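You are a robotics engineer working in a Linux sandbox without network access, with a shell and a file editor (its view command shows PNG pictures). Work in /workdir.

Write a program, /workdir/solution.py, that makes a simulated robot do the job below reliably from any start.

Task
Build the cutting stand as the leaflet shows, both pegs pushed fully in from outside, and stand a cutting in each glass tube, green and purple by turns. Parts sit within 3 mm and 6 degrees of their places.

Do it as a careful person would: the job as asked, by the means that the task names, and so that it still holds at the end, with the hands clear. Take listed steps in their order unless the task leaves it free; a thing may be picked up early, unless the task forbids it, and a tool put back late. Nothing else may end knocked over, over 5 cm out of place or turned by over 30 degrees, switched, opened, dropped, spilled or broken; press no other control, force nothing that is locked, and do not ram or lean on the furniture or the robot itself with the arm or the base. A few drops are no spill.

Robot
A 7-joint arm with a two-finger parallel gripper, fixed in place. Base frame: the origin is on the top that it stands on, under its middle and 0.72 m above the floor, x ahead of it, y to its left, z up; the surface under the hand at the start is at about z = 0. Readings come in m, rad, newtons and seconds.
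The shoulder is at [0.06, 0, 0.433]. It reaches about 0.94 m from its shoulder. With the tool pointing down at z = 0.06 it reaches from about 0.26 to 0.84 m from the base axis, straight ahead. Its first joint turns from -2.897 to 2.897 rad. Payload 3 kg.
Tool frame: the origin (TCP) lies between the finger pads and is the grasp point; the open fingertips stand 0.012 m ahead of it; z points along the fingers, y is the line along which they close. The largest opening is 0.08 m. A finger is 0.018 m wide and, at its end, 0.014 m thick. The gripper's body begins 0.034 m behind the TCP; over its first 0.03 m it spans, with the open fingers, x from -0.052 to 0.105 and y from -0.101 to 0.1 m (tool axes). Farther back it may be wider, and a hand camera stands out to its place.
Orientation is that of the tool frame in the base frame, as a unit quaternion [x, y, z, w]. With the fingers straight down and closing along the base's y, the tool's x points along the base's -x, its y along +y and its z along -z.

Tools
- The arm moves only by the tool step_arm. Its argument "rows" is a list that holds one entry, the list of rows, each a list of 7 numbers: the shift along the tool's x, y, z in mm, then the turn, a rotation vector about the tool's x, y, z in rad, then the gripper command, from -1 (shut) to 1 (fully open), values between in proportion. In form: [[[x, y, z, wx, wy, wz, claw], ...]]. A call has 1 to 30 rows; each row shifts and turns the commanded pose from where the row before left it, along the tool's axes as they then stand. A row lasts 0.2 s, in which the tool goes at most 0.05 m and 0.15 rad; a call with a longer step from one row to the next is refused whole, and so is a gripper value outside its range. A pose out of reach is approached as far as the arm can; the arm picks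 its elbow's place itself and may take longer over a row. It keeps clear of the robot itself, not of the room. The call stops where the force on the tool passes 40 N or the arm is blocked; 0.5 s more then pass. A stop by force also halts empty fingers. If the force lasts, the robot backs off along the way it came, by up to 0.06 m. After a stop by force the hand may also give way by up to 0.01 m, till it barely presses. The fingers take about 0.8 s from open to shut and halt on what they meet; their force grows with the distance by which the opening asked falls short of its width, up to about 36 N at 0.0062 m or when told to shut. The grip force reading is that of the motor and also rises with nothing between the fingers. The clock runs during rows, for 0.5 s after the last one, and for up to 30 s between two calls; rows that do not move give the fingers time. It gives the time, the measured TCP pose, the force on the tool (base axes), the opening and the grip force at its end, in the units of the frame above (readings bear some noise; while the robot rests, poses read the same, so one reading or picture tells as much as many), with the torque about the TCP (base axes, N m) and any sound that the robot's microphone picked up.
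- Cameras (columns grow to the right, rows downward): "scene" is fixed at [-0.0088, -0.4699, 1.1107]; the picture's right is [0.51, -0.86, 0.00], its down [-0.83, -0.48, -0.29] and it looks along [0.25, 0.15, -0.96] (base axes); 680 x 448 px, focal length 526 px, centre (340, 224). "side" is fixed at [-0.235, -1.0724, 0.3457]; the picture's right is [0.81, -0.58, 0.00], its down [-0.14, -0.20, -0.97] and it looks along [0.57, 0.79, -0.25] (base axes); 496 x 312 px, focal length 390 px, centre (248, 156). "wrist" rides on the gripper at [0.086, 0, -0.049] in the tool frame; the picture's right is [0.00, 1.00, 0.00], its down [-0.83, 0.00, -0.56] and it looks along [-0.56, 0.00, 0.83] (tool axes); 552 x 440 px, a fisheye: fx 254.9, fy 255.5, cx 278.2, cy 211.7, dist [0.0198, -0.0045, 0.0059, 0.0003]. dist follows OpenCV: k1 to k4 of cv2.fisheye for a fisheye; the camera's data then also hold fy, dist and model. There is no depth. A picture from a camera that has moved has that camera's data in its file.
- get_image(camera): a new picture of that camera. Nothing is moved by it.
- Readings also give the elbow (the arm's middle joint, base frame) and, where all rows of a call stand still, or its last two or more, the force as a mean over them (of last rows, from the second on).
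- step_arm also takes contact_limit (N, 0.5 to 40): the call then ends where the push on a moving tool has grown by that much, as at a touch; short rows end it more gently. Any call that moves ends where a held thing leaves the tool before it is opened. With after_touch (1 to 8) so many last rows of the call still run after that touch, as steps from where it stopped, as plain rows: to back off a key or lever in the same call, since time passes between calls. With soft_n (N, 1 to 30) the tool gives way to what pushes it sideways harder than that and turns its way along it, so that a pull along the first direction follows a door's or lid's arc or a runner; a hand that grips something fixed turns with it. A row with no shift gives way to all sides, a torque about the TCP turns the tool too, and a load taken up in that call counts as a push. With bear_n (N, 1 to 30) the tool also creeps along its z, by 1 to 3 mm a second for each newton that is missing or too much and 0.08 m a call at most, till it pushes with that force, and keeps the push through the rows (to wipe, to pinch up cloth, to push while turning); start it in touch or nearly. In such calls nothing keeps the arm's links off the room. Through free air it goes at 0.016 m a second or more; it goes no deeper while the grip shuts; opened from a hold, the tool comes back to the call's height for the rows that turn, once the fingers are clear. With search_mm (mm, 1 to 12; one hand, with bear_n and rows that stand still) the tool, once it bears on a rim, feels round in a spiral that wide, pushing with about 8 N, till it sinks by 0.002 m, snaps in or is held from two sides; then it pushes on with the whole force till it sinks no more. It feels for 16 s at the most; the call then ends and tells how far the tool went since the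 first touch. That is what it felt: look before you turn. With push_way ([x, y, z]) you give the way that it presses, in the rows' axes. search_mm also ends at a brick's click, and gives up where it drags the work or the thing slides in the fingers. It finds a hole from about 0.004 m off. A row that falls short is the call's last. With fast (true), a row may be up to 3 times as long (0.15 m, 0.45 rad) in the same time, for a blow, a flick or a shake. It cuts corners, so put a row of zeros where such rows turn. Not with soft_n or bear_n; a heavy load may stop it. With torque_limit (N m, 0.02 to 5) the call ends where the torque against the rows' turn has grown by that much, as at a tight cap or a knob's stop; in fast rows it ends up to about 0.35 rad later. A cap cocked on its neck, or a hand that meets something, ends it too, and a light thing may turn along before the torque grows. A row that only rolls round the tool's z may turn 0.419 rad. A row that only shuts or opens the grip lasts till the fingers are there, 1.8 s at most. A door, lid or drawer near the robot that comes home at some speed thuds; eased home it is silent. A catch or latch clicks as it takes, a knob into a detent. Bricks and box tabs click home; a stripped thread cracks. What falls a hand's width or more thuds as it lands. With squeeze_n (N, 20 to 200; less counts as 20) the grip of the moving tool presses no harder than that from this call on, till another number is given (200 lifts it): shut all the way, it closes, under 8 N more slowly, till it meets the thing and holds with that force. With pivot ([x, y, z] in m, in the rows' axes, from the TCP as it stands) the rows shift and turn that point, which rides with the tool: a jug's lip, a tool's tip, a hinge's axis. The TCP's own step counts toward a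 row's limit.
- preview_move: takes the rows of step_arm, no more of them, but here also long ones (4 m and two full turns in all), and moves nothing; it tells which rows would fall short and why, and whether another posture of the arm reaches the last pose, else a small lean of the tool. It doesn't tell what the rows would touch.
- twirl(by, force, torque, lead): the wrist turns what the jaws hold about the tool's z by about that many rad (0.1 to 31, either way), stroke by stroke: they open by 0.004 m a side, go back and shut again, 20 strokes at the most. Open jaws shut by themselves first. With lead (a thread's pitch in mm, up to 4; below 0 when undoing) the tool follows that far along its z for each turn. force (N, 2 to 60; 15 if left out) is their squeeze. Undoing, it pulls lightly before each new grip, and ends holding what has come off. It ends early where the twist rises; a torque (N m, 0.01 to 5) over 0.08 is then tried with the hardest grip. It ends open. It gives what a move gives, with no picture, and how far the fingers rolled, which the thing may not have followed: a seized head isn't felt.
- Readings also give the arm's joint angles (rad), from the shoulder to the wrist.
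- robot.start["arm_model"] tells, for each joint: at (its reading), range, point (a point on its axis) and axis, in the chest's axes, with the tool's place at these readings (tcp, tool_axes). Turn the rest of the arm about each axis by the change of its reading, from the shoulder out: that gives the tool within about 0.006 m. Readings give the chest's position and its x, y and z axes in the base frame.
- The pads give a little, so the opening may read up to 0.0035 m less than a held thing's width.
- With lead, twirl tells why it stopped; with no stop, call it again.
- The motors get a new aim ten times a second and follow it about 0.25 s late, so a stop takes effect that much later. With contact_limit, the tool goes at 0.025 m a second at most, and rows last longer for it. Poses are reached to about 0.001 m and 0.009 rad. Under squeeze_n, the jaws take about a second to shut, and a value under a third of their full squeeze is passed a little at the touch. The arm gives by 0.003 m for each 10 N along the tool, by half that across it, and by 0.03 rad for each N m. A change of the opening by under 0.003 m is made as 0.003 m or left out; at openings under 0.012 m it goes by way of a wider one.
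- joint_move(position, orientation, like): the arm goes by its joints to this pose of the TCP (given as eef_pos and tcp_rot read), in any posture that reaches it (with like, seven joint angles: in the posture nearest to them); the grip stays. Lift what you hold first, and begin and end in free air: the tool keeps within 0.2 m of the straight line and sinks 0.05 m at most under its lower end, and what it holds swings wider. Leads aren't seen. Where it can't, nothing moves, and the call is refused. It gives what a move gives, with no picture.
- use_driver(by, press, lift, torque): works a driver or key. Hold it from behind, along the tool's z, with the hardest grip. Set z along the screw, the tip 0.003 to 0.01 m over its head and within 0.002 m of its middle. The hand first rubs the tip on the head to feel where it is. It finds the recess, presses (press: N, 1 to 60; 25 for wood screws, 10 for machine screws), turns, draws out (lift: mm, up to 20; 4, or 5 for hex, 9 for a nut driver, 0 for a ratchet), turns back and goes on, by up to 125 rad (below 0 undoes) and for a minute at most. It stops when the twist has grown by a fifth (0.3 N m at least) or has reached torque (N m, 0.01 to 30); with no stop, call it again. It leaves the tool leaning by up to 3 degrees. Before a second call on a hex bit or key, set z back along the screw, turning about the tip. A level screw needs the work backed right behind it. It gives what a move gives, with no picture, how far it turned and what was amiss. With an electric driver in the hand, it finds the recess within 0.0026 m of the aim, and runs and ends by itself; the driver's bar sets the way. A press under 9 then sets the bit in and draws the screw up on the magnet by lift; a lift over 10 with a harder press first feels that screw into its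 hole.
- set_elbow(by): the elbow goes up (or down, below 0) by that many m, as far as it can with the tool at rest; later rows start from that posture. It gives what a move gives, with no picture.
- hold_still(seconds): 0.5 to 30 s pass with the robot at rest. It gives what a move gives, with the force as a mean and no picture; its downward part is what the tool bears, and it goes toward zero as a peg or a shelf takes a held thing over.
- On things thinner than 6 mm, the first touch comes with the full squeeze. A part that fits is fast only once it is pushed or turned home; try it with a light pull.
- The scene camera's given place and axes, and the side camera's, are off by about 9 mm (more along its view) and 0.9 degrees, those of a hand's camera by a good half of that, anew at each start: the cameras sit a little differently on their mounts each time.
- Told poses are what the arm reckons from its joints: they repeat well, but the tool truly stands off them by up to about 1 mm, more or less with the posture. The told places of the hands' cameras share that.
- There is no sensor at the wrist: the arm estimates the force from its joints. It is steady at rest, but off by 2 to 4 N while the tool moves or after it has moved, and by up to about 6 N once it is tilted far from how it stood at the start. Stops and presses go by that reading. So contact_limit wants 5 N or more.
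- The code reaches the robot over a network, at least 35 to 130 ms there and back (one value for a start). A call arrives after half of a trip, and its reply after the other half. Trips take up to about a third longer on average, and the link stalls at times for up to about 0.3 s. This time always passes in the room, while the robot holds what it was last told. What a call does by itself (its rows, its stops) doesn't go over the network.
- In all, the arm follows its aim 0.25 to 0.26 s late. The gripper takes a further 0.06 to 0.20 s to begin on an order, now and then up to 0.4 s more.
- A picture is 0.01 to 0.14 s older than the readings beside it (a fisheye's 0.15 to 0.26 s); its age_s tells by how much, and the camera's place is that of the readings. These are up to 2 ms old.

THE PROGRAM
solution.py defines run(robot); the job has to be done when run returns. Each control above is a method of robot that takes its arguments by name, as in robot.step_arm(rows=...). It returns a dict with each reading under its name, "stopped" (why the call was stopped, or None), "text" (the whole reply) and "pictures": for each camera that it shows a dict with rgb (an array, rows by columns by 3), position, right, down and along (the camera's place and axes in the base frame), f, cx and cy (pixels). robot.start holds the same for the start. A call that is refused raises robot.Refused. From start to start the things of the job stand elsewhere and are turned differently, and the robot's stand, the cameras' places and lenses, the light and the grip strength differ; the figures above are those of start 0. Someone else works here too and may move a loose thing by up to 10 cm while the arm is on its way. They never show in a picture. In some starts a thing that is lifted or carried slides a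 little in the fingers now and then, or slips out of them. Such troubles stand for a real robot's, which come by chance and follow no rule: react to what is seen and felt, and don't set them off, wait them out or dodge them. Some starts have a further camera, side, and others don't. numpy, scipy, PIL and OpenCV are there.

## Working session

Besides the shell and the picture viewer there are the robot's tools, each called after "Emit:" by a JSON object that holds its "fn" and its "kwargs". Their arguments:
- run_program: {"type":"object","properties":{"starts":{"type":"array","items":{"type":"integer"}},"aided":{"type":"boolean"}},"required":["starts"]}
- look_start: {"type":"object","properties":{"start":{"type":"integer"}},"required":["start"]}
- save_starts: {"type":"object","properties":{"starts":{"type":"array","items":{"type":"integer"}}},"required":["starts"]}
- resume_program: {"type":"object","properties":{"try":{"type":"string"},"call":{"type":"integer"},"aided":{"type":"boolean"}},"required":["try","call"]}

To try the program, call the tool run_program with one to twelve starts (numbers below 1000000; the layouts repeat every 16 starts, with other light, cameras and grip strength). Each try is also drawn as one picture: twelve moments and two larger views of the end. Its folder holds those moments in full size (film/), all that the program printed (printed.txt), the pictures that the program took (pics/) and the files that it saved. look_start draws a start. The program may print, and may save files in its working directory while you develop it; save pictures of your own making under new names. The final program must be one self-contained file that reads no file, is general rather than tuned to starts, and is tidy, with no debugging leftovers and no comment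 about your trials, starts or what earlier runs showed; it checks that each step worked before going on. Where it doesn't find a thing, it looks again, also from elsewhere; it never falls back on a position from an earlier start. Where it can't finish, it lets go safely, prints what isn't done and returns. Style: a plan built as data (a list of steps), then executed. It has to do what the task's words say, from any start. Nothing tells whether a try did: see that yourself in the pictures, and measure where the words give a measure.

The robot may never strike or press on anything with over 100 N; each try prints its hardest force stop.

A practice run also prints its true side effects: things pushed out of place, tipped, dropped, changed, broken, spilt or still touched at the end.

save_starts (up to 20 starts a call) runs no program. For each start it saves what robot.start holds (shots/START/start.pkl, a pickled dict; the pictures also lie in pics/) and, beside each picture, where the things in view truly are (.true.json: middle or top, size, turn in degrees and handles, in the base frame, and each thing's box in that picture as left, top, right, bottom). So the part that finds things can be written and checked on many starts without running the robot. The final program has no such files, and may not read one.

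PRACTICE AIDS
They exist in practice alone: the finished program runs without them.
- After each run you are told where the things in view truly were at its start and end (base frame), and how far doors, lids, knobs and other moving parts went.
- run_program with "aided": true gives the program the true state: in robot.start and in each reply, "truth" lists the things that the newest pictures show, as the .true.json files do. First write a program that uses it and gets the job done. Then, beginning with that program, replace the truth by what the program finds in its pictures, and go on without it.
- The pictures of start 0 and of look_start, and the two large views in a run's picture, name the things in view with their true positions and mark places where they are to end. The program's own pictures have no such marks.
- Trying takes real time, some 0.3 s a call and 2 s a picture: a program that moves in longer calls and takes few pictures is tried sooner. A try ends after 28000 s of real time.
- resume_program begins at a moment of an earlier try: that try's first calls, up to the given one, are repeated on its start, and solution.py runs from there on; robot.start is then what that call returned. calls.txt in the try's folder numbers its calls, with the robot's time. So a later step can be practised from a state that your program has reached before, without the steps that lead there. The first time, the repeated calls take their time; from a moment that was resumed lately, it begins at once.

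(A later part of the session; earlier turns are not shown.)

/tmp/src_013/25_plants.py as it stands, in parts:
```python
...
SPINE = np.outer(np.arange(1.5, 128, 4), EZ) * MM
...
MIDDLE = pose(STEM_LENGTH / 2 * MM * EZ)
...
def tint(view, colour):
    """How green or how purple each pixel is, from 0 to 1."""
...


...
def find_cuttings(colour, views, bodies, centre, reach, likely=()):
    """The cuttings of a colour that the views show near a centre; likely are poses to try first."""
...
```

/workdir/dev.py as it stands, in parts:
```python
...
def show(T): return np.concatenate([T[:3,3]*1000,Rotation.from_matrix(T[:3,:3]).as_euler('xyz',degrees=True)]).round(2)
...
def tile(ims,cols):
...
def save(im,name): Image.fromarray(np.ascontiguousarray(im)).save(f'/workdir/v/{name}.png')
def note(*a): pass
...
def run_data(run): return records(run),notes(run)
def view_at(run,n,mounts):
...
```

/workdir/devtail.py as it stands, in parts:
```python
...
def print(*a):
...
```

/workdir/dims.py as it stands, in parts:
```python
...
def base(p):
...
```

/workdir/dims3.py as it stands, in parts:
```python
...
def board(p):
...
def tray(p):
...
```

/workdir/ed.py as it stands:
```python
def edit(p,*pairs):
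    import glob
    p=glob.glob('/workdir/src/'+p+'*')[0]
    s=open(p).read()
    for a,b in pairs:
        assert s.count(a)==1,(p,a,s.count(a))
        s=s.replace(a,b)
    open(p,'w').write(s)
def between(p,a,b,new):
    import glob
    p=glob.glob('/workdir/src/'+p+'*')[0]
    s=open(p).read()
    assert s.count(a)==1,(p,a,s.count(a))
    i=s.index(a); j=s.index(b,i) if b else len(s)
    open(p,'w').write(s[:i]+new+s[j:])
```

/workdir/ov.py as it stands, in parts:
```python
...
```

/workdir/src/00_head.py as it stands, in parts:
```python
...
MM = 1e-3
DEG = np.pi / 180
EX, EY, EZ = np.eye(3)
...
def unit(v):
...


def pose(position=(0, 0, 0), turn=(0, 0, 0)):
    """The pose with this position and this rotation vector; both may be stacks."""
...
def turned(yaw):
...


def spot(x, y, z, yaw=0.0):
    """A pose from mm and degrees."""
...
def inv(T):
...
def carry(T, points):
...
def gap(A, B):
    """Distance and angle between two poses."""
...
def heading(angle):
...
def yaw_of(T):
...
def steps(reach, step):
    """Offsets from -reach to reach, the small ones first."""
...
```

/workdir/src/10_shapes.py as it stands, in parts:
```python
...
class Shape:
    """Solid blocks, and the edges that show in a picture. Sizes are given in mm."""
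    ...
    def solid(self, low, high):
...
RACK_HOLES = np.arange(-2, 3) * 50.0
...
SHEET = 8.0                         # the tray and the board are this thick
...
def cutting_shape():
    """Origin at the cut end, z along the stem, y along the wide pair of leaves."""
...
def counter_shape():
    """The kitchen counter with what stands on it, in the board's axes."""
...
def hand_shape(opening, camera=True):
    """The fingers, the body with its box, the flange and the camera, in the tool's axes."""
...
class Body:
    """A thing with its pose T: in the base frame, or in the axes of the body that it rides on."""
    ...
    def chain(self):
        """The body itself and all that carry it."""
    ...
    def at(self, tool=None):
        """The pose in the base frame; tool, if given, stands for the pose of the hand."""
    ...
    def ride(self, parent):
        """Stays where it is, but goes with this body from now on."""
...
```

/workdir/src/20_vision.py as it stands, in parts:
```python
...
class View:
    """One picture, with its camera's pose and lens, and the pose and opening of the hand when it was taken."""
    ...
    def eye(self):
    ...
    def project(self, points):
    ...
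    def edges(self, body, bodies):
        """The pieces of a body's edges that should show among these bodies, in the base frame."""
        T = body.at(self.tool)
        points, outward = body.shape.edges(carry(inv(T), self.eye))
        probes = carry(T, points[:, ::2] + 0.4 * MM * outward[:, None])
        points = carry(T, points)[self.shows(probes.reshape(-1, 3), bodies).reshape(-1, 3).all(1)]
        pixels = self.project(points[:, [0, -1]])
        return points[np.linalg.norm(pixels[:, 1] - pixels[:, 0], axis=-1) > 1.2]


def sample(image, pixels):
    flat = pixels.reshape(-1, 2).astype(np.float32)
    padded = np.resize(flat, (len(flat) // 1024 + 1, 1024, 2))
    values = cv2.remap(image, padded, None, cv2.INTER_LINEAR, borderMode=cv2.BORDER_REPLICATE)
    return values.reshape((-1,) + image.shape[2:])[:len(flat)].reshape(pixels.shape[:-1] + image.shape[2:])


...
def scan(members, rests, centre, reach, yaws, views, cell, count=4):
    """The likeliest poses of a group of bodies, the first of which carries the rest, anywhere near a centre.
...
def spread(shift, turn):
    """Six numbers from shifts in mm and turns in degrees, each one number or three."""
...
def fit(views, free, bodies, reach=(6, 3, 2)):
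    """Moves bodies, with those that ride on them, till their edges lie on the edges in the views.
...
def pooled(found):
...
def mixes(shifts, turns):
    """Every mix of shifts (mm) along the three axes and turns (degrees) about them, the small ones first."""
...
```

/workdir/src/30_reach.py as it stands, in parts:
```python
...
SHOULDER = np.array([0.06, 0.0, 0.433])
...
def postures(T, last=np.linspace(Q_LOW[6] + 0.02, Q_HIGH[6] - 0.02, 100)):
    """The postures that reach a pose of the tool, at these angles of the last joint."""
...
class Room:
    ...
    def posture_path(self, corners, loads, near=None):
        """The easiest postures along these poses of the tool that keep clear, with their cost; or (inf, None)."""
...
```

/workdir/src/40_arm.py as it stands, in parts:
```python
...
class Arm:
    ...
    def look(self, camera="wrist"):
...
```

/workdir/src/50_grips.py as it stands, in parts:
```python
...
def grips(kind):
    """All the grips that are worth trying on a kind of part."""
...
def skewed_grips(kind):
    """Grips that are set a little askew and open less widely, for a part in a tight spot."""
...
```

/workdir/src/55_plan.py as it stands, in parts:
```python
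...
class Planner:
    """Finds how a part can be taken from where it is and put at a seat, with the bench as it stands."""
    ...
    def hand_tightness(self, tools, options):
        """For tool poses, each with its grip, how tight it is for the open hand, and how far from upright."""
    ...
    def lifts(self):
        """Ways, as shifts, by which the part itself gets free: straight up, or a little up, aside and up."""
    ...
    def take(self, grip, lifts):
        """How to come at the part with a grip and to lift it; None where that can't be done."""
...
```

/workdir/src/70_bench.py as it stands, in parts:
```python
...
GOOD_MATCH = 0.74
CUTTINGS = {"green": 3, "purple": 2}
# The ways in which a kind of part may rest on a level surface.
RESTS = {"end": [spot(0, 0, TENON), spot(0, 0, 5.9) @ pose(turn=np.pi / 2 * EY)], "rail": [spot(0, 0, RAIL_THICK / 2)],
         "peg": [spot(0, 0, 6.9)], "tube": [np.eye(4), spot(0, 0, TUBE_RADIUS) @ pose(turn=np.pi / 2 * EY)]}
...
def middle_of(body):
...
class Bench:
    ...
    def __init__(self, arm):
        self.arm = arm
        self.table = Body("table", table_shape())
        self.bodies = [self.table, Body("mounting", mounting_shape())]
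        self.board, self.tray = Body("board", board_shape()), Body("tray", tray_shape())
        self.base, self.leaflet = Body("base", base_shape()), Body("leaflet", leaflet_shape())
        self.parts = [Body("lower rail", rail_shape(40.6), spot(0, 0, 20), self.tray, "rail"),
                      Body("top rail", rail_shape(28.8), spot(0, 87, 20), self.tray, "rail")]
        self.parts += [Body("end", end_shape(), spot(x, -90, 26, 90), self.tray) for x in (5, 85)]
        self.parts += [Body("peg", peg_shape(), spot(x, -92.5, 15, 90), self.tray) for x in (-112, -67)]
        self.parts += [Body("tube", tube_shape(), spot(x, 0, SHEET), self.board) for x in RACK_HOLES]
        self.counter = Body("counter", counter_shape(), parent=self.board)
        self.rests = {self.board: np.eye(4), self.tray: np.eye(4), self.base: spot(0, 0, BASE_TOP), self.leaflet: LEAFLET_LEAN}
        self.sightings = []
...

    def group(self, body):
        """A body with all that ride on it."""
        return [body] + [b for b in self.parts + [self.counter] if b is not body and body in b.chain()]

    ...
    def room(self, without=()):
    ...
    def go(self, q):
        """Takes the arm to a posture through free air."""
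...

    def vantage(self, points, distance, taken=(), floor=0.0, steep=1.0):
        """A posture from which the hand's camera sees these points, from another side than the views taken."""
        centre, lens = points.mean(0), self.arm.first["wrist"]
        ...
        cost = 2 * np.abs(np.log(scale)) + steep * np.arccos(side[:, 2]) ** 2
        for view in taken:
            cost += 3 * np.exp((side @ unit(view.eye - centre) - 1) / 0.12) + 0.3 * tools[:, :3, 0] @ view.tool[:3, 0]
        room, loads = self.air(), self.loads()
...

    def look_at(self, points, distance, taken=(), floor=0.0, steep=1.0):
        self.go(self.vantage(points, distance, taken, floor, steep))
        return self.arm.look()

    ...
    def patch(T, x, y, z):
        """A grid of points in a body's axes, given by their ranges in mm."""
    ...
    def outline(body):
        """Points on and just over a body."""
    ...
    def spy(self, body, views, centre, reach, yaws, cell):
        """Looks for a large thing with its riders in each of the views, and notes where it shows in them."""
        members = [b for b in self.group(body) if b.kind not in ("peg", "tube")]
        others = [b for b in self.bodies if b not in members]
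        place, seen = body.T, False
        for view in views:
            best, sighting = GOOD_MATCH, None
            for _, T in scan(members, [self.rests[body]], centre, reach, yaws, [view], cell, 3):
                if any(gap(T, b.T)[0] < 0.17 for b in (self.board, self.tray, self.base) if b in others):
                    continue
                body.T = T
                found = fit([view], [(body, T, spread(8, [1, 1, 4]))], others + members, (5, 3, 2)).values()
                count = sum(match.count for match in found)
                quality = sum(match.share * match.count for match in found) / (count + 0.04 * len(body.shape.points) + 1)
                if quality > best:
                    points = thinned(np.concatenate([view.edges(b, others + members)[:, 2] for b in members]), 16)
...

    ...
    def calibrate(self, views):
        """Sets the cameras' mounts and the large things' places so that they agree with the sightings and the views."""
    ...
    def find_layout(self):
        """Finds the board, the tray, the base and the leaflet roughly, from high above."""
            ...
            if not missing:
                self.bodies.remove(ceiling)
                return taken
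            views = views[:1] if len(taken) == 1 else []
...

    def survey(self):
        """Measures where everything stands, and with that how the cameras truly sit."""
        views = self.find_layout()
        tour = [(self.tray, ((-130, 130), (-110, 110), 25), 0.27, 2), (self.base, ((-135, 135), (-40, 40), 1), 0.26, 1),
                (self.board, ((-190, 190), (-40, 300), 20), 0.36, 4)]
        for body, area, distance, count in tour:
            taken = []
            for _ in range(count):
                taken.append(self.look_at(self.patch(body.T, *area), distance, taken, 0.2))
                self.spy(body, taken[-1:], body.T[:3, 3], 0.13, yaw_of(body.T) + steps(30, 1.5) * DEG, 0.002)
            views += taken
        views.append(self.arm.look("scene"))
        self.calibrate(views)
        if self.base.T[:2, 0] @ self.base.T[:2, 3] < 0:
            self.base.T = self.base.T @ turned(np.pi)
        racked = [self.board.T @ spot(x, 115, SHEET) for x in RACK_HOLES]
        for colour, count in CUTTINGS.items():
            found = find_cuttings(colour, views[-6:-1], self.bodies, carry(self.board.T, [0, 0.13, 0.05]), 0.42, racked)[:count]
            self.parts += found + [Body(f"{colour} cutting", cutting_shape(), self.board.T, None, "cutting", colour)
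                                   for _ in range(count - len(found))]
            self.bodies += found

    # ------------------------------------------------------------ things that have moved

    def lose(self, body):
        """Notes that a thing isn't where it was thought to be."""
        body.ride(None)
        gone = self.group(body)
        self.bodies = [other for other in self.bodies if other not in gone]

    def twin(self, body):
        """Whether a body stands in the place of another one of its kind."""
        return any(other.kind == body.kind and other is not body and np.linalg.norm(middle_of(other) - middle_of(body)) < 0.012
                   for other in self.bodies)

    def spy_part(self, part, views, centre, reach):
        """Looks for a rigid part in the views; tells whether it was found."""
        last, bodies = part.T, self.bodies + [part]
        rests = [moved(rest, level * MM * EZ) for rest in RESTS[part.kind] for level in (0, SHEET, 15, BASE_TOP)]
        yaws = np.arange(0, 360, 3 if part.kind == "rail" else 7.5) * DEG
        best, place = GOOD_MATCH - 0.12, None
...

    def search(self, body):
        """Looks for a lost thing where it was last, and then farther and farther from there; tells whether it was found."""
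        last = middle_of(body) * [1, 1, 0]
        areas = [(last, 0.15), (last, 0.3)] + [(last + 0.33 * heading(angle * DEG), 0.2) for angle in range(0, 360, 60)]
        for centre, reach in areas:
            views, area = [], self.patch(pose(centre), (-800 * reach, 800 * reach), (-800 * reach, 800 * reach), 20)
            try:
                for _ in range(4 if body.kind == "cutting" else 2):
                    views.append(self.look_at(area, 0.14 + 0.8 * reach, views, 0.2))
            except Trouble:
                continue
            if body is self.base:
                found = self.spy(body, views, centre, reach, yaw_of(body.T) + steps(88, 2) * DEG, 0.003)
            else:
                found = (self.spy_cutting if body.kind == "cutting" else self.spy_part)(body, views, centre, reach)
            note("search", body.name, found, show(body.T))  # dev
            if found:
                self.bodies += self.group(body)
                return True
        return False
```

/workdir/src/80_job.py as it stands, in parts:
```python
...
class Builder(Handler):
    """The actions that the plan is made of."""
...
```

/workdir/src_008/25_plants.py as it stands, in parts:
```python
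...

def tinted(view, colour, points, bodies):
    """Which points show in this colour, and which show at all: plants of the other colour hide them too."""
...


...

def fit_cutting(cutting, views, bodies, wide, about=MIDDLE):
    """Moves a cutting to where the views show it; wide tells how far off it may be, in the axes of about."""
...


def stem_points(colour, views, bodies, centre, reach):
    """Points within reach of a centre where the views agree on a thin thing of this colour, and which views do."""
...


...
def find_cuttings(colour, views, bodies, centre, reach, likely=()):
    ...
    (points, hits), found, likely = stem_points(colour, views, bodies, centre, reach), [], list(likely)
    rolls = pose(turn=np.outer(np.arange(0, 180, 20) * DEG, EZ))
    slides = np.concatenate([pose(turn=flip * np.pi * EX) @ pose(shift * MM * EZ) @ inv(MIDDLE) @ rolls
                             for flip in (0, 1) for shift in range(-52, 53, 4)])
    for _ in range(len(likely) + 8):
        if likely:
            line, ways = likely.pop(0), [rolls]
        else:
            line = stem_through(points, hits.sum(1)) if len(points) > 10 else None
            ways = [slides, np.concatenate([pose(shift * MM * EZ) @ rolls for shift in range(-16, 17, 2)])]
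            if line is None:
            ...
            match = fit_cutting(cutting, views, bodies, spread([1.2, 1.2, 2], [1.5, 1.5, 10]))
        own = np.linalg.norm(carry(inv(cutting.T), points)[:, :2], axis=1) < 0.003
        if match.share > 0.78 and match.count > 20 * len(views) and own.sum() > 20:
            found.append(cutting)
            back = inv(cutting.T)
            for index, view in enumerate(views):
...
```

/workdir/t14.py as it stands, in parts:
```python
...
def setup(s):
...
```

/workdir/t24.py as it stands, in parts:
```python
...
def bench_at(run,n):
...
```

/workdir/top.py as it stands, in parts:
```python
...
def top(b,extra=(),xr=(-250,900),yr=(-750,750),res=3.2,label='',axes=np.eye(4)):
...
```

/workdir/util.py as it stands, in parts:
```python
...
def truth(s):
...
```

View /workdir/v/ov.png

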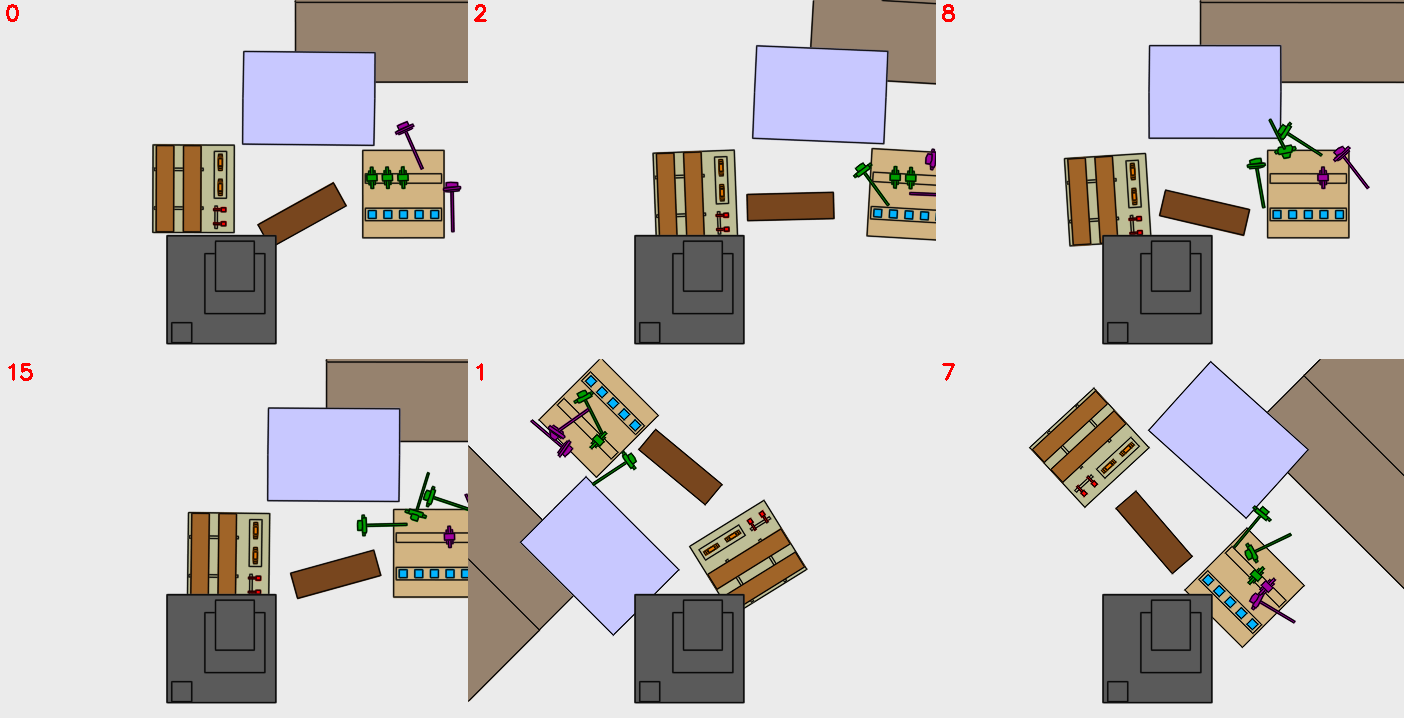

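```bash
cd /workdir && cat > t30.py <<'EOF'
from t14 import *
for s in (0,2,8,15):
    b=setup(s); w=Builder(b)
    for p in list(b.parts):
        if p.kind in('end','rail'): b.bodies.remove(p)
    print(s,'tray',show(b.tray.T))
    for peg in [p for p in b.parts if p.kind=='peg'][::-1]:
        pl=Planner(b,peg); out=[]
        for opts in (grips('peg'),skewed_grips('peg')):
            tools=peg.at()@np.array([g.T for g in opts]); c=pl.hand_tightness(tools,opts); ok=np.nonzero(np.isfinite(c))[0]; lifts=pl.lifts()
            n1=sum(len(postures(tools[i]))>0 for i in ok[:200]); n2=sum(pl.room.posture_path([tools[i]],[(hand_shape(opts[i].opening),np.eye(4))])[1] is not None for i in ok[:200]); n3=sum(pl.take(opts[i],lifts) is not None for i in ok[:100])
            out.append((len(ok),n1,n2,n3,len(lifts)))
        print('  ',show(peg.at()),out)
        b.bodies.remove(peg)
EOF
python t30.py; python - <<'EOF'
from util import *
print(sorted(set(t['name'] for s in range(16) for t in truth(s))))
EOF
grep -il "tray" runs/*/printed.txt | head -3
```

```text
0 tray [297.43 136.53   1.01  -0.03  -0.03  -0.16]
   [230.16  44.23  16.01  -0.03   0.03  89.84] [(3, 3, 3, 3, 18), (26, 26, 26, 25, 18)]
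   [185.16  44.36  15.99  -0.03   0.03  89.84] [(1, 1, 1, 1, 18), (5, 5, 5, 5, 18)]
2 tray [276.22  28.53  -0.02   0.09   0.14   2.17]
   [212.81 -66.46  15.     0.14  -0.09  92.17] [(3, 3, 3, 3, 16), (15, 15, 15, 14, 16)]
   [167.84 -68.17  15.11   0.14  -0.09  92.17] [(0, 0, 0, 0, 15), (0, 0, 0, 0, 15)]
8 tray [262.18 206.34  -0.13   0.09  -0.09   3.65]
   [201.19 109.74  14.62  -0.09  -0.09  93.65] [(1, 1, 1, 1, 14), (8, 8, 8, 7, 14)]
   [156.28 106.87  14.55  -0.09  -0.09  93.65] [(0, 0, 0, 0, 13), (0, 0, 0, 0, 13)]
15 tray [268.56  24.46   2.42   0.09   0.05  -0.69]
   [200.47 -67.26  17.33   0.05  -0.09  89.31] [(1, 1, 1, 1, 15), (5, 5, 5, 4, 15)]
   [155.47 -66.72  17.37   0.05  -0.09  89.31] [(0, 0, 0, 0, 15), (0, 0, 0, 0, 15)]
['cross peg', 'cutting stand base', 'glass tube', 'inch plant cutting', 'lower rail', 'mint cutting', 'stand end', 'top rail']
runs/005_start0/printed.txt
runs/005_start7/printed.txt
runs/006_start1/printed.txt
```

```bash
cd /workdir && cat > t31.py <<'EOF'
from t14 import *
from top import top
ims=[]
for s in map(int,sys.argv[1:]):
    b=setup(s); A=b.board.T@turned(np.pi/2)
    im=top(b,xr=(-110,440),yr=(-290,290),res=1.6,label=str(s),axes=A)
    sh=carry(inv(A),SHOULDER); d=unit(sh[:2]-[.1,0]); cv2.arrowedLine(im,(40,300),(int(40-d[1]*30),int(300-d[0]*30)),(255,0,0),2)
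    cv2.putText(im,'%.2f'%np.linalg.norm(sh[:2]-[.1,0]),(5,340),0,.5,(255,0,0),1)
    for c in b.parts:
        if c.kind=='cutting':
            T=inv(A)@c.at()
            for z in (0,.13):
                p=carry(T,[0,0,z])*1e3; cv2.putText(im,'%d'%p[2],(int((290-p[1])/1.6)+4,int((440-p[0])/1.6)+4),0,.4,(255,0,0),1)
    ims.append(im)
save(tile(ims,4),'ov')
EOF
python t31.py 2 3 6 10 11 13 15 12
```

```text
(no output)
```

View /workdir/v/ov.png

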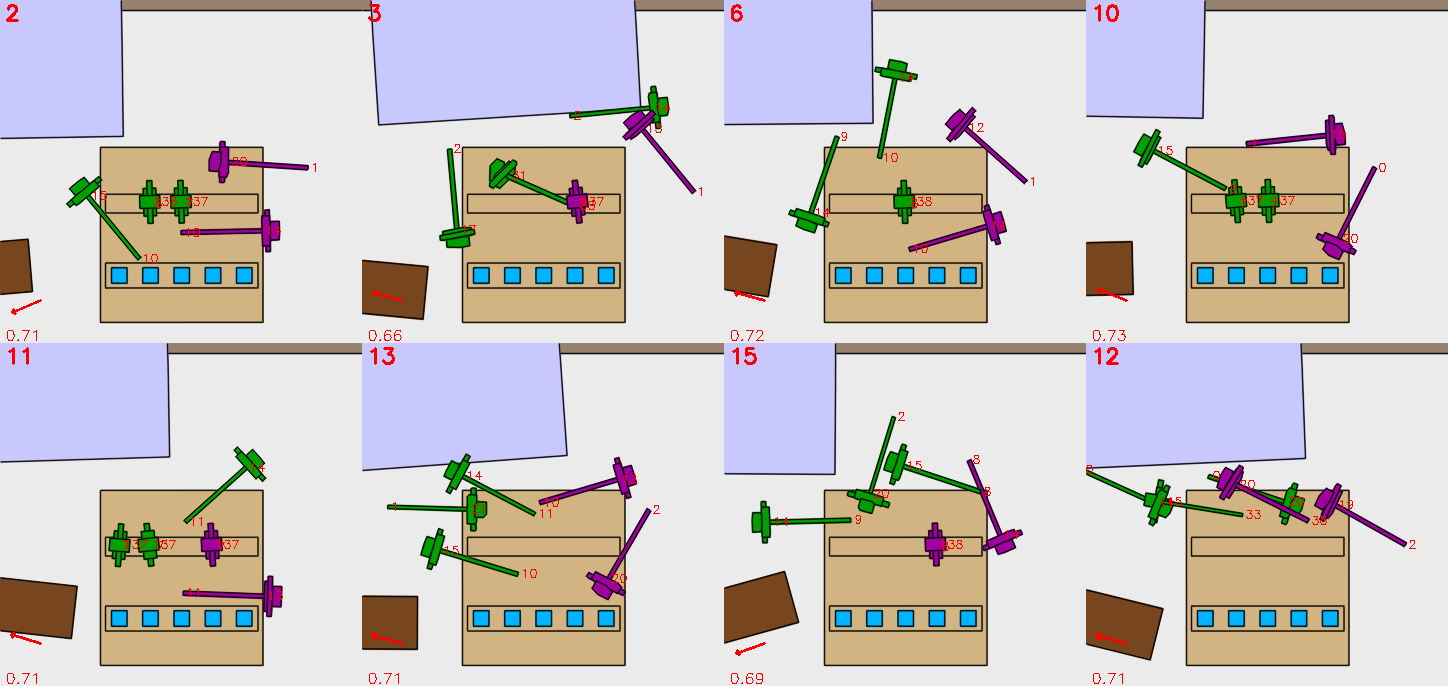

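```bash
cd /workdir && cat > t32.py <<'EOF'
from t24 import *
run='015_start9'; L,N=run_data(run)
w=bench_at(run,519); b=w.bench; st=[x for x in N if x[0]<=519][-1][2]
print([x.name for x in b.group(b.base)])
def plantless(view,body,bodies,_e=View.edges):
    P=_e(view,body,bodies)
    if not len(P): return P
    m=cv2.dilate(np.maximum(tint(view,'green'),tint(view,'purple')),np.ones((3,3),np.uint8))
    return P[sample(m,view.project(P[:,::2])).max(1)<.5]
T0=b.base.T.copy(); riders={x:x.T.copy() for x in b.group(b.base)}
for mask in (0,1):
    if mask: View.edges=plantless
    for n in [k for k in range(520,580) if L[k][0]=='get_image' and L[k][1]['camera']=='wrist'][:9]:
        v=view_at(run,n,st['mounts']); b.base.T=T0; b.arm.hand.T=v.tool
        members=[x for x in b.group(b.base) if x.kind not in('peg','tube')]
        f=fit([v],[(b.base,T0,spread(8,[1,1,4]))],b.bodies,(5,3,2))
        m=pooled({k:x for k,x in f.items() if k in members})
        sc=scan(members,[b.rests[b.base]],T0[:3,3],.15,yaw_of(T0)+steps(88,2)*DEG,[v],.003,3) if not mask else [(0,T0)]
        print(mask,n,round(m.share,2),m.count,show(inv(T0)@b.base.T),[(round(s,2),round(gap(T,T0)[0]*1e3)) for s,T in sc])
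EOF
python t32.py; python ov.py 015_start9 z1 k3 526 529 532
```

```text
['base', 'lower rail', 'top rail', 'end', 'end', 'peg', 'peg', 'tube', 'tube', 'tube', 'tube', 'tube', 'green cutting']
0 525 0.31 76 [-2.15  1.1   0.01  0.19  0.09 -0.07] [(0.23, 1), (0.2, 39), (0.17, 1)]
0 529 0.58 303 [ 0.7  -1.4  -2.39 -1.03 -1.29 -0.23] [(0.2, 1), (0.2, 43), (0.19, 38)]
0 532 0.59 264 [-0.86 -0.54 -0.97 -0.35  0.1   0.19] [(0.24, 111), (0.23, 6), (0.22, 100)]
0 535 0.71 224 [-0.44 -0.83  0.54 -0.14 -0.08 -0.02] [(0.29, 1), (0.23, 113), (0.23, 112)]
0 538 0.64 313 [-1.77 -0.94 -0.38 -0.28 -0.01  0.14] [(0.21, 56), (0.2, 69), (0.19, 1)]
0 541 0.81 179 [-0.98  0.47  0.15 -0.22  0.07  0.27] [(0.32, 3), (0.27, 11), (0.24, 15)]
0 544 0.8 36 [ 0.44 -0.78  1.25 -0.14  0.15  0.14] [(0.24, 87), (0.23, 62), (0.22, 60)]
0 547 0.69 8 [-1.17 -0.48  0.18 -0.06  0.03 -0.48] [(0.27, 85), (0.27, 105), (0.26, 114)]
0 550 0.7 50 [-0.93 -1.85  2.19 -0.21  0.23 -0.08] [(0.3, 165), (0.3, 78), (0.29, 117)]
1 525 0.56 28 [-2.49  0.53  0.07 -0.16  0.27 -0.28] [(0, 0)]
1 529 0.78 149 [-0.01 -1.44 -1.56 -1.07 -0.88 -0.22] [(0, 0)]
1 532 0.82 153 [-0.93 -0.56 -0.15 -0.31 -0.08  0.23] [(0, 0)]
1 535 0.84 170 [-0.45 -0.86  0.48 -0.19 -0.04 -0.01] [(0, 0)]
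1 538 0.81 219 [-1.8  -0.92 -0.28 -0.25 -0.02  0.14] [(0, 0)]
1 541 0.81 179 [-0.98  0.47  0.15 -0.22  0.07  0.27] [(0, 0)]
1 544 0.8 36 [ 0.44 -0.78  1.25 -0.14  0.15  0.14] [(0, 0)]
1 547 0.69 8 [-1.17 -0.48  0.18 -0.06  0.03 -0.48] [(0, 0)]
1 550 0.7 47 [-0.95 -1.83  2.08 -0.2   0.22 -0.02] [(0, 0)]Traceback (most recent call last):
  File "/workdir/ov.py", line 9, in <module>
    v,B=state_at(run,int(a))
        ~~~~~~~~^^^^^^^^^^^^
  File "/workdir/dev.py", line 139, in state_at
    if b.par and b.par!='hand': b.ride([x for x in B if x.name==b.par][0])
                                       ~~~~~~~~~~~~~~~~~~~~~~~~~~~~~~~^^^
IndexError: list index out of range
```

View /workdir/v/ov.png

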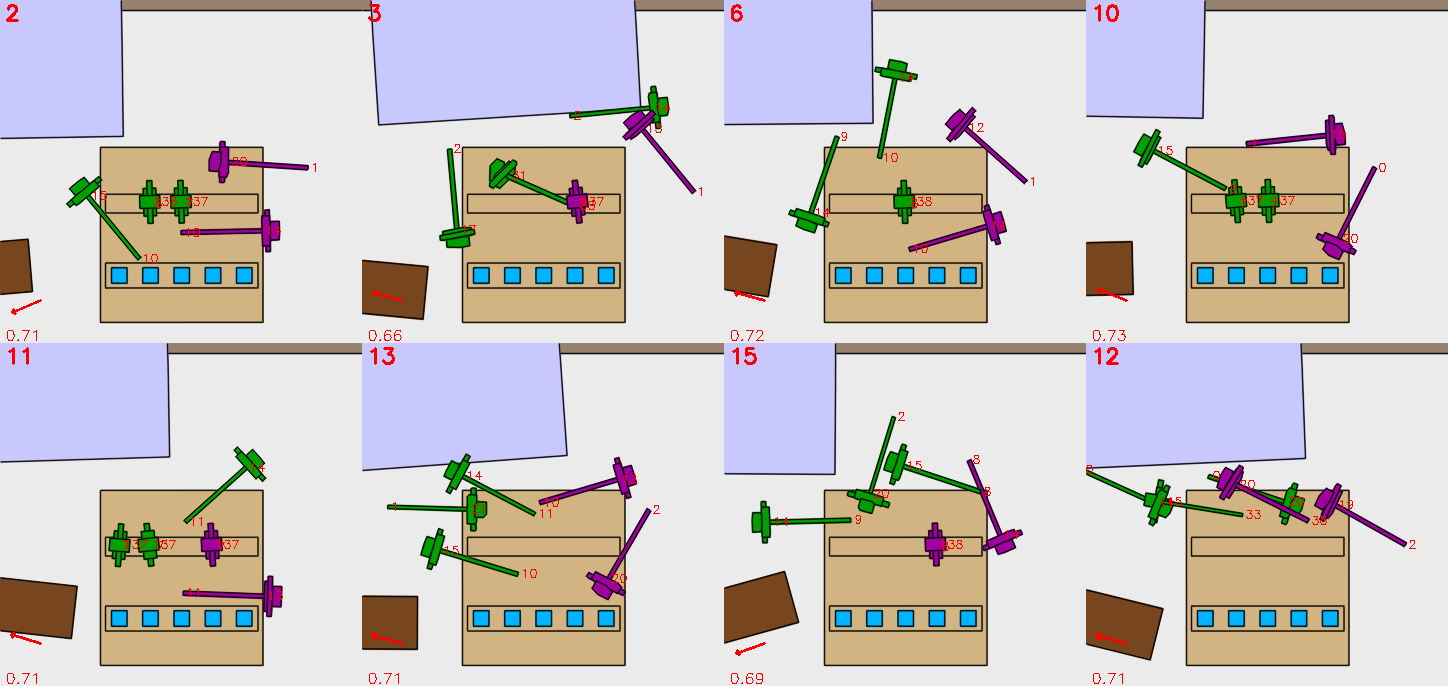

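```bash
cd /workdir && cat > /tmp/p3.py <<'EOF'
from ed import edit,between
edit('20',('''        pixels = self.project(points[:, [0, -1]])
        return points[np.linalg.norm(pixels[:, 1] - pixels[:, 0], axis=-1) > 1.2]
''','''        pixels = self.project(points[:, ::2])
        overgrown = sample(foliage(self), pixels).max(1, initial=0) > 0.6
        return points[(np.linalg.norm(pixels[:, 2] - pixels[:, 0], axis=-1) > 1.2) & ~overgrown]
'''),
('''    flat = pixels.reshape(-1, 2).astype(np.float32)
    padded = np.resize(flat, (len(flat) // 1024 + 1, 1024, 2))''','''    flat = pixels.reshape(-1, 2).astype(np.float32)
    padded = np.resize(flat, (len(flat) // 1024 + 1, 1024, 2))'''))
edit('25',('''def tinted(view, colour, points, bodies):''','''@functools.lru_cache(16)
def foliage(view):
    """How much each pixel is covered by a plant, from 0 to 1."""
    return cv2.dilate(np.maximum(tint(view, "green"), tint(view, "purple")), np.ones((3, 3), np.uint8))


def tinted(view, colour, points, bodies):'''),
('''def stem_points(''','''def stem_shows(cutting, views, bodies, least):
    """Whether a cutting's stem shows in its colour in each view where it should, and in so many at least."""
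    hits, shown = np.array([np.sum(tinted(v, cutting.colour, carry(cutting.at(v.tool), SPINE), bodies), 1) for v in views]).T
    return (shown >= 8).sum() >= least and (hits >= 0.65 * shown)[shown >= 8].all()


def stem_points('''),
('''rolls = pose(turn=np.outer(np.arange(0, 180, 20) * DEG, EZ))
    slides = np.concatenate([pose(turn=flip * np.pi * EX) @ pose(shift * MM * EZ) @ inv(MIDDLE) @ rolls
                             for flip in (0, 1) for shift in range(-52, 53, 4)])
''','''slides = np.concatenate([pose(turn=flip * np.pi * EX) @ inv(MIDDLE) @ twirls(range(-52, 53, 4)) for flip in (0, 1)])
'''),
('''likely.pop(0), [rolls]''','''likely.pop(0), [twirls([0])]'''),
('''[slides, np.concatenate([pose(shift * MM * EZ) @ rolls for shift in range(-16, 17, 2)])]''','''[slides, twirls(range(-16, 17, 2))]'''),
('''        own = np.linalg.norm(carry(inv(cutting.T), points)[:, :2], axis=1) < 0.003
        if match.share > 0.78 and match.count > 20 * len(views) and own.sum() > 20:
''','''        own = np.linalg.norm(carry(inv(cutting.T), points)[:, :2], axis=1) < 0.003
        distinct = own.sum() > 20 or len(ways) == 1 and stem_shows(cutting, views, bodies, 3)
        if match.share > 0.78 and match.count > 20 * len(views) and distinct:
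'''),
('''def fit_cutting(''','''def twirls(shifts):
    """Changes of a cutting's pose: each roll about its stem, with each of these shifts along it, in mm."""
    return mixes([0, 0, list(shifts)], [0, 0, steps(80, 20)])


def fit_cutting('''))

edit('70',
 ('def vantage(self, points, distance, taken=(), floor=0.0, steep=1.0):\n        """A posture from which the hand\'s camera sees these points, from another side than the views taken."""',
  'def vantage(self, points, distance, taken=(), floor=0.0, steep=1.0, facing=None):\n        """A posture from which the hand\'s camera sees these points, from another side than the views taken.\n\n        floor is the tool\'s least height; facing is the normal of a plane that shouldn\'t be seen edge-on.\n        """'),
 ('''        for view in taken:
            cost += 3''','''        if facing is not None:
            cost += 5 * (np.abs(side @ facing) < 0.24)
        for view in taken:
            cost += 3'''),
 ('''    def look_at(self, points, distance, taken=(), floor=0.0, steep=1.0):
        self.go(self.vantage(points, distance, taken, floor, steep))''','''    def look_at(self, points, distance, taken=(), floor=0.0, steep=1.0, facing=None):
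        self.go(self.vantage(points, distance, taken, floor, steep, facing))'''),
 ('''        members = [b for b in self.group(body) if b.kind not in ("peg", "tube")]
        others = [b for b in self.bodies if b not in members]
        place, seen = body.T, False
        for view in views:
            best, sighting = GOOD_MATCH, None
            for _, T in scan(members, [self.rests[body]], centre, reach, yaws, [view], cell, 3):
''','''        members = [b for b in self.group(body) if b.kind not in ("peg", "tube", "cutting")]
        others = [b for b in self.bodies if b not in members]
        place, seen = body.T, False
        for view in views:
            best, sighting = GOOD_MATCH, None
            for T in [place] + [T for _, T in scan(members, [self.rests[body]], centre, reach, yaws, [view], cell, 3)]:
'''),
 ('''                found = fit([view], [(body, T, spread(8, [1, 1, 4]))], others + members, (5, 3, 2)).values()
                count = sum(match.count for match in found)
                quality = sum(match.share * match.count for match in found) / (count + 0.04 * len(body.shape.points) + 1)
''','''                found = fit([view], [(body, T, spread(8, [1, 1, 4]))], others + members, (5, 3, 2))
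                match = pooled({member: found[member] for member in members})
                quality = match.share * match.count / (match.count + 0.04 * len(body.shape.points) + 1)
'''),
 ('''        return [body] + [b for b in self.parts + [self.counter] if b is not body and body in b.chain()]''',
  '''        return [body] + [b for b in self.parts if b is not body and body in b.chain()]'''),
 ('''        self.counter = Body("counter", counter_shape(), parent=self.board)
''','''        self.counter = Body("counter", counter_shape(), parent=self.board)
'''),
 ('''                self.bodies.remove(ceiling)
''','''                self.bodies[self.bodies.index(ceiling)] = self.counter
'''))
between('70','    def survey(self):','    def twin(self, body):','''    def survey(self):
        """Measures where everything stands, and with that how the cameras truly sit."""
        views = self.find_layout()
        tour = [(self.tray, ((-130, 130), (-110, 110), 25), 0.27, 2), (self.base, ((-135, 135), (-40, 40), 1), 0.26, 1),
                (self.board, BOARD_AREA, 0.36, 4)]
        for body, area, distance, count in tour:
            taken, facing = [], body.T[:3, 1] if body is self.board else None
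            for _ in range(count):
                taken.append(self.look_at(self.patch(body.T, *area), distance, taken, 0.2, 1, facing))
                self.spy(body, taken[-1:], body.T[:3, 3], 0.13, yaw_of(body.T) + steps(30, 1.5) * DEG, 0.002)
            views += taken
        self.calibrate(views + [self.arm.look("scene")])
        self.counter.ride(None)
        if self.base.T[:2, 0] @ self.base.T[:2, 3] < 0:
            self.base.T = self.base.T @ turned(np.pi)
        self.find_plants(views[-5:])

    def find_plants(self, views):
        """Finds the cuttings on and around the board, with further views if some don't show in these."""
        centre, racked = carry(self.board.T, [0, 0.13, 0.05]), [self.board.T @ spot(x, 115, SHEET) for x in RACK_HOLES]
        for colour, count in CUTTINGS.items():
            found = find_cuttings(colour, views, self.bodies, centre, 0.42, racked)
            for _ in range(3):
                if len(found) < count:
                    views = views + [self.look_at(self.patch(self.board.T, *BOARD_AREA), 0.4, views, 0.24, 0.5, self.board.T[:3, 1])]
                    found = max(find_cuttings(colour, views, self.bodies, centre, 0.42, racked), found, key=len)
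            for cutting in found[:count]:
                self.bodies.append(cutting)
                cutting.ride(self.board if self.room().gap(cutting.T[None], STUB)[0] > -1 and self.on_board(cutting) else None)
            self.parts += found[:count] + [Body(f"{colour} cutting", cutting_shape(), self.board.T, None, "cutting", colour)
                                           for _ in range(count - len(found))]

    # ------------------------------------------------------------ things that have moved

    def lose(self, body, stray):
        """Notes that a thing isn't where it was thought to be; it may be up to stray (mm) from there."""
        gone = self.group(body)
        if stray is not None:
            points = carry(inv(turned(yaw_of(body.at()))), np.concatenate([self.outline(member) for member in gone])) / MM
            block = Shape().solid(points.min(0) - [stray, stray, 1000], points.max(0) + [stray, stray, 0])
            self.haunts[body] = Body("haunt", block, turned(yaw_of(body.at())))
        self.bodies = [other for other in self.bodies if other not in gone]

''')
edit('70',('''                cutting.ride(self.board if self.room().gap(cutting.T[None], STUB)[0] > -1 and self.on_board(cutting) else None)
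''','''                x, y, _ = carry(inv(self.board.T), middle_of(cutting))
                cutting.ride(self.board if max(abs(x), abs(y - 0.065)) < 0.13 else None)
'''),
('CUTTINGS = {"green": 3, "purple": 2}\n','CUTTINGS = {"green": 3, "purple": 2}\nBOARD_AREA = ((-190, 190), (-40, 300), 20)      # mm; where the cuttings are looked for first\n'))
between('70','    def search(self, body):',None,'''    def search(self, body):
        """Looks for a lost thing where it was last, and then farther and farther from there; tells whether it was found."""
        if body.parent in (self.tray, self.board) and self.has_moved(body.parent, body):
            return True
        body.ride(None)
        last = middle_of(body) * [1, 1, 0]
        areas = [(last, 0.15), (last, 0.3)] + [(last + 0.33 * heading(angle * DEG), 0.2) for angle in range(0, 360, 60)]
        for centre, reach in areas[:2] * 2 if body in self.rests else areas:
            views, area = [], self.patch(pose(centre), (-800 * reach, 800 * reach), (-800 * reach, 800 * reach), 20)
            with contextlib.suppress(Trouble):
                for _ in range(4 if body.kind == "cutting" else 2):
                    views.append(self.look_at(area, 0.14 + 0.8 * reach, views, 0.2))
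            if len(views) < 2:
                continue
            if body in self.rests:
                found = self.spy(body, views, centre, reach, yaw_of(body.T) + steps(88, 2) * DEG, 0.003)
            else:
                found = (self.spy_cutting if body.kind == "cutting" else self.spy_part)(body, views, centre, reach)
            note("search", body.name, found, show(body.T))  # dev
            if found:
                self.haunts.pop(body, None)
                self.bodies += [member for member in self.group(body) if member not in self.bodies + list(self.haunts)]
                return True
        return False

    def has_moved(self, carrier, part):
        """Looks whether the tray or the board has moved, and a lost part with it."""
        last = carrier.T
        self.lose(carrier, 60)
        self.haunts.pop(part, None)
        if not self.search(carrier):
            self.bodies += self.group(carrier)
        self.haunts.pop(carrier, None)
        moved_off = gap(last, carrier.T)[0] > 0.005 or gap(last, carrier.T)[1] > 2.5 * DEG
        if not moved_off:
            carrier.T = last
            self.lose(part, 30)
        return moved_off
''')
EOF
python /tmp/p3.py; sed -n '/def lose(self, body, why)/,/def holding/p' src/75_work.py
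```

```text
    def lose(self, body, why):
        if body is self.part:
            self.part = None
        self.homes.pop(body, None)
        self.bench.lose(body)
        self.missed.append(body)
        return Trouble(f"the {body.name} {why}")

    def holding(self):
```

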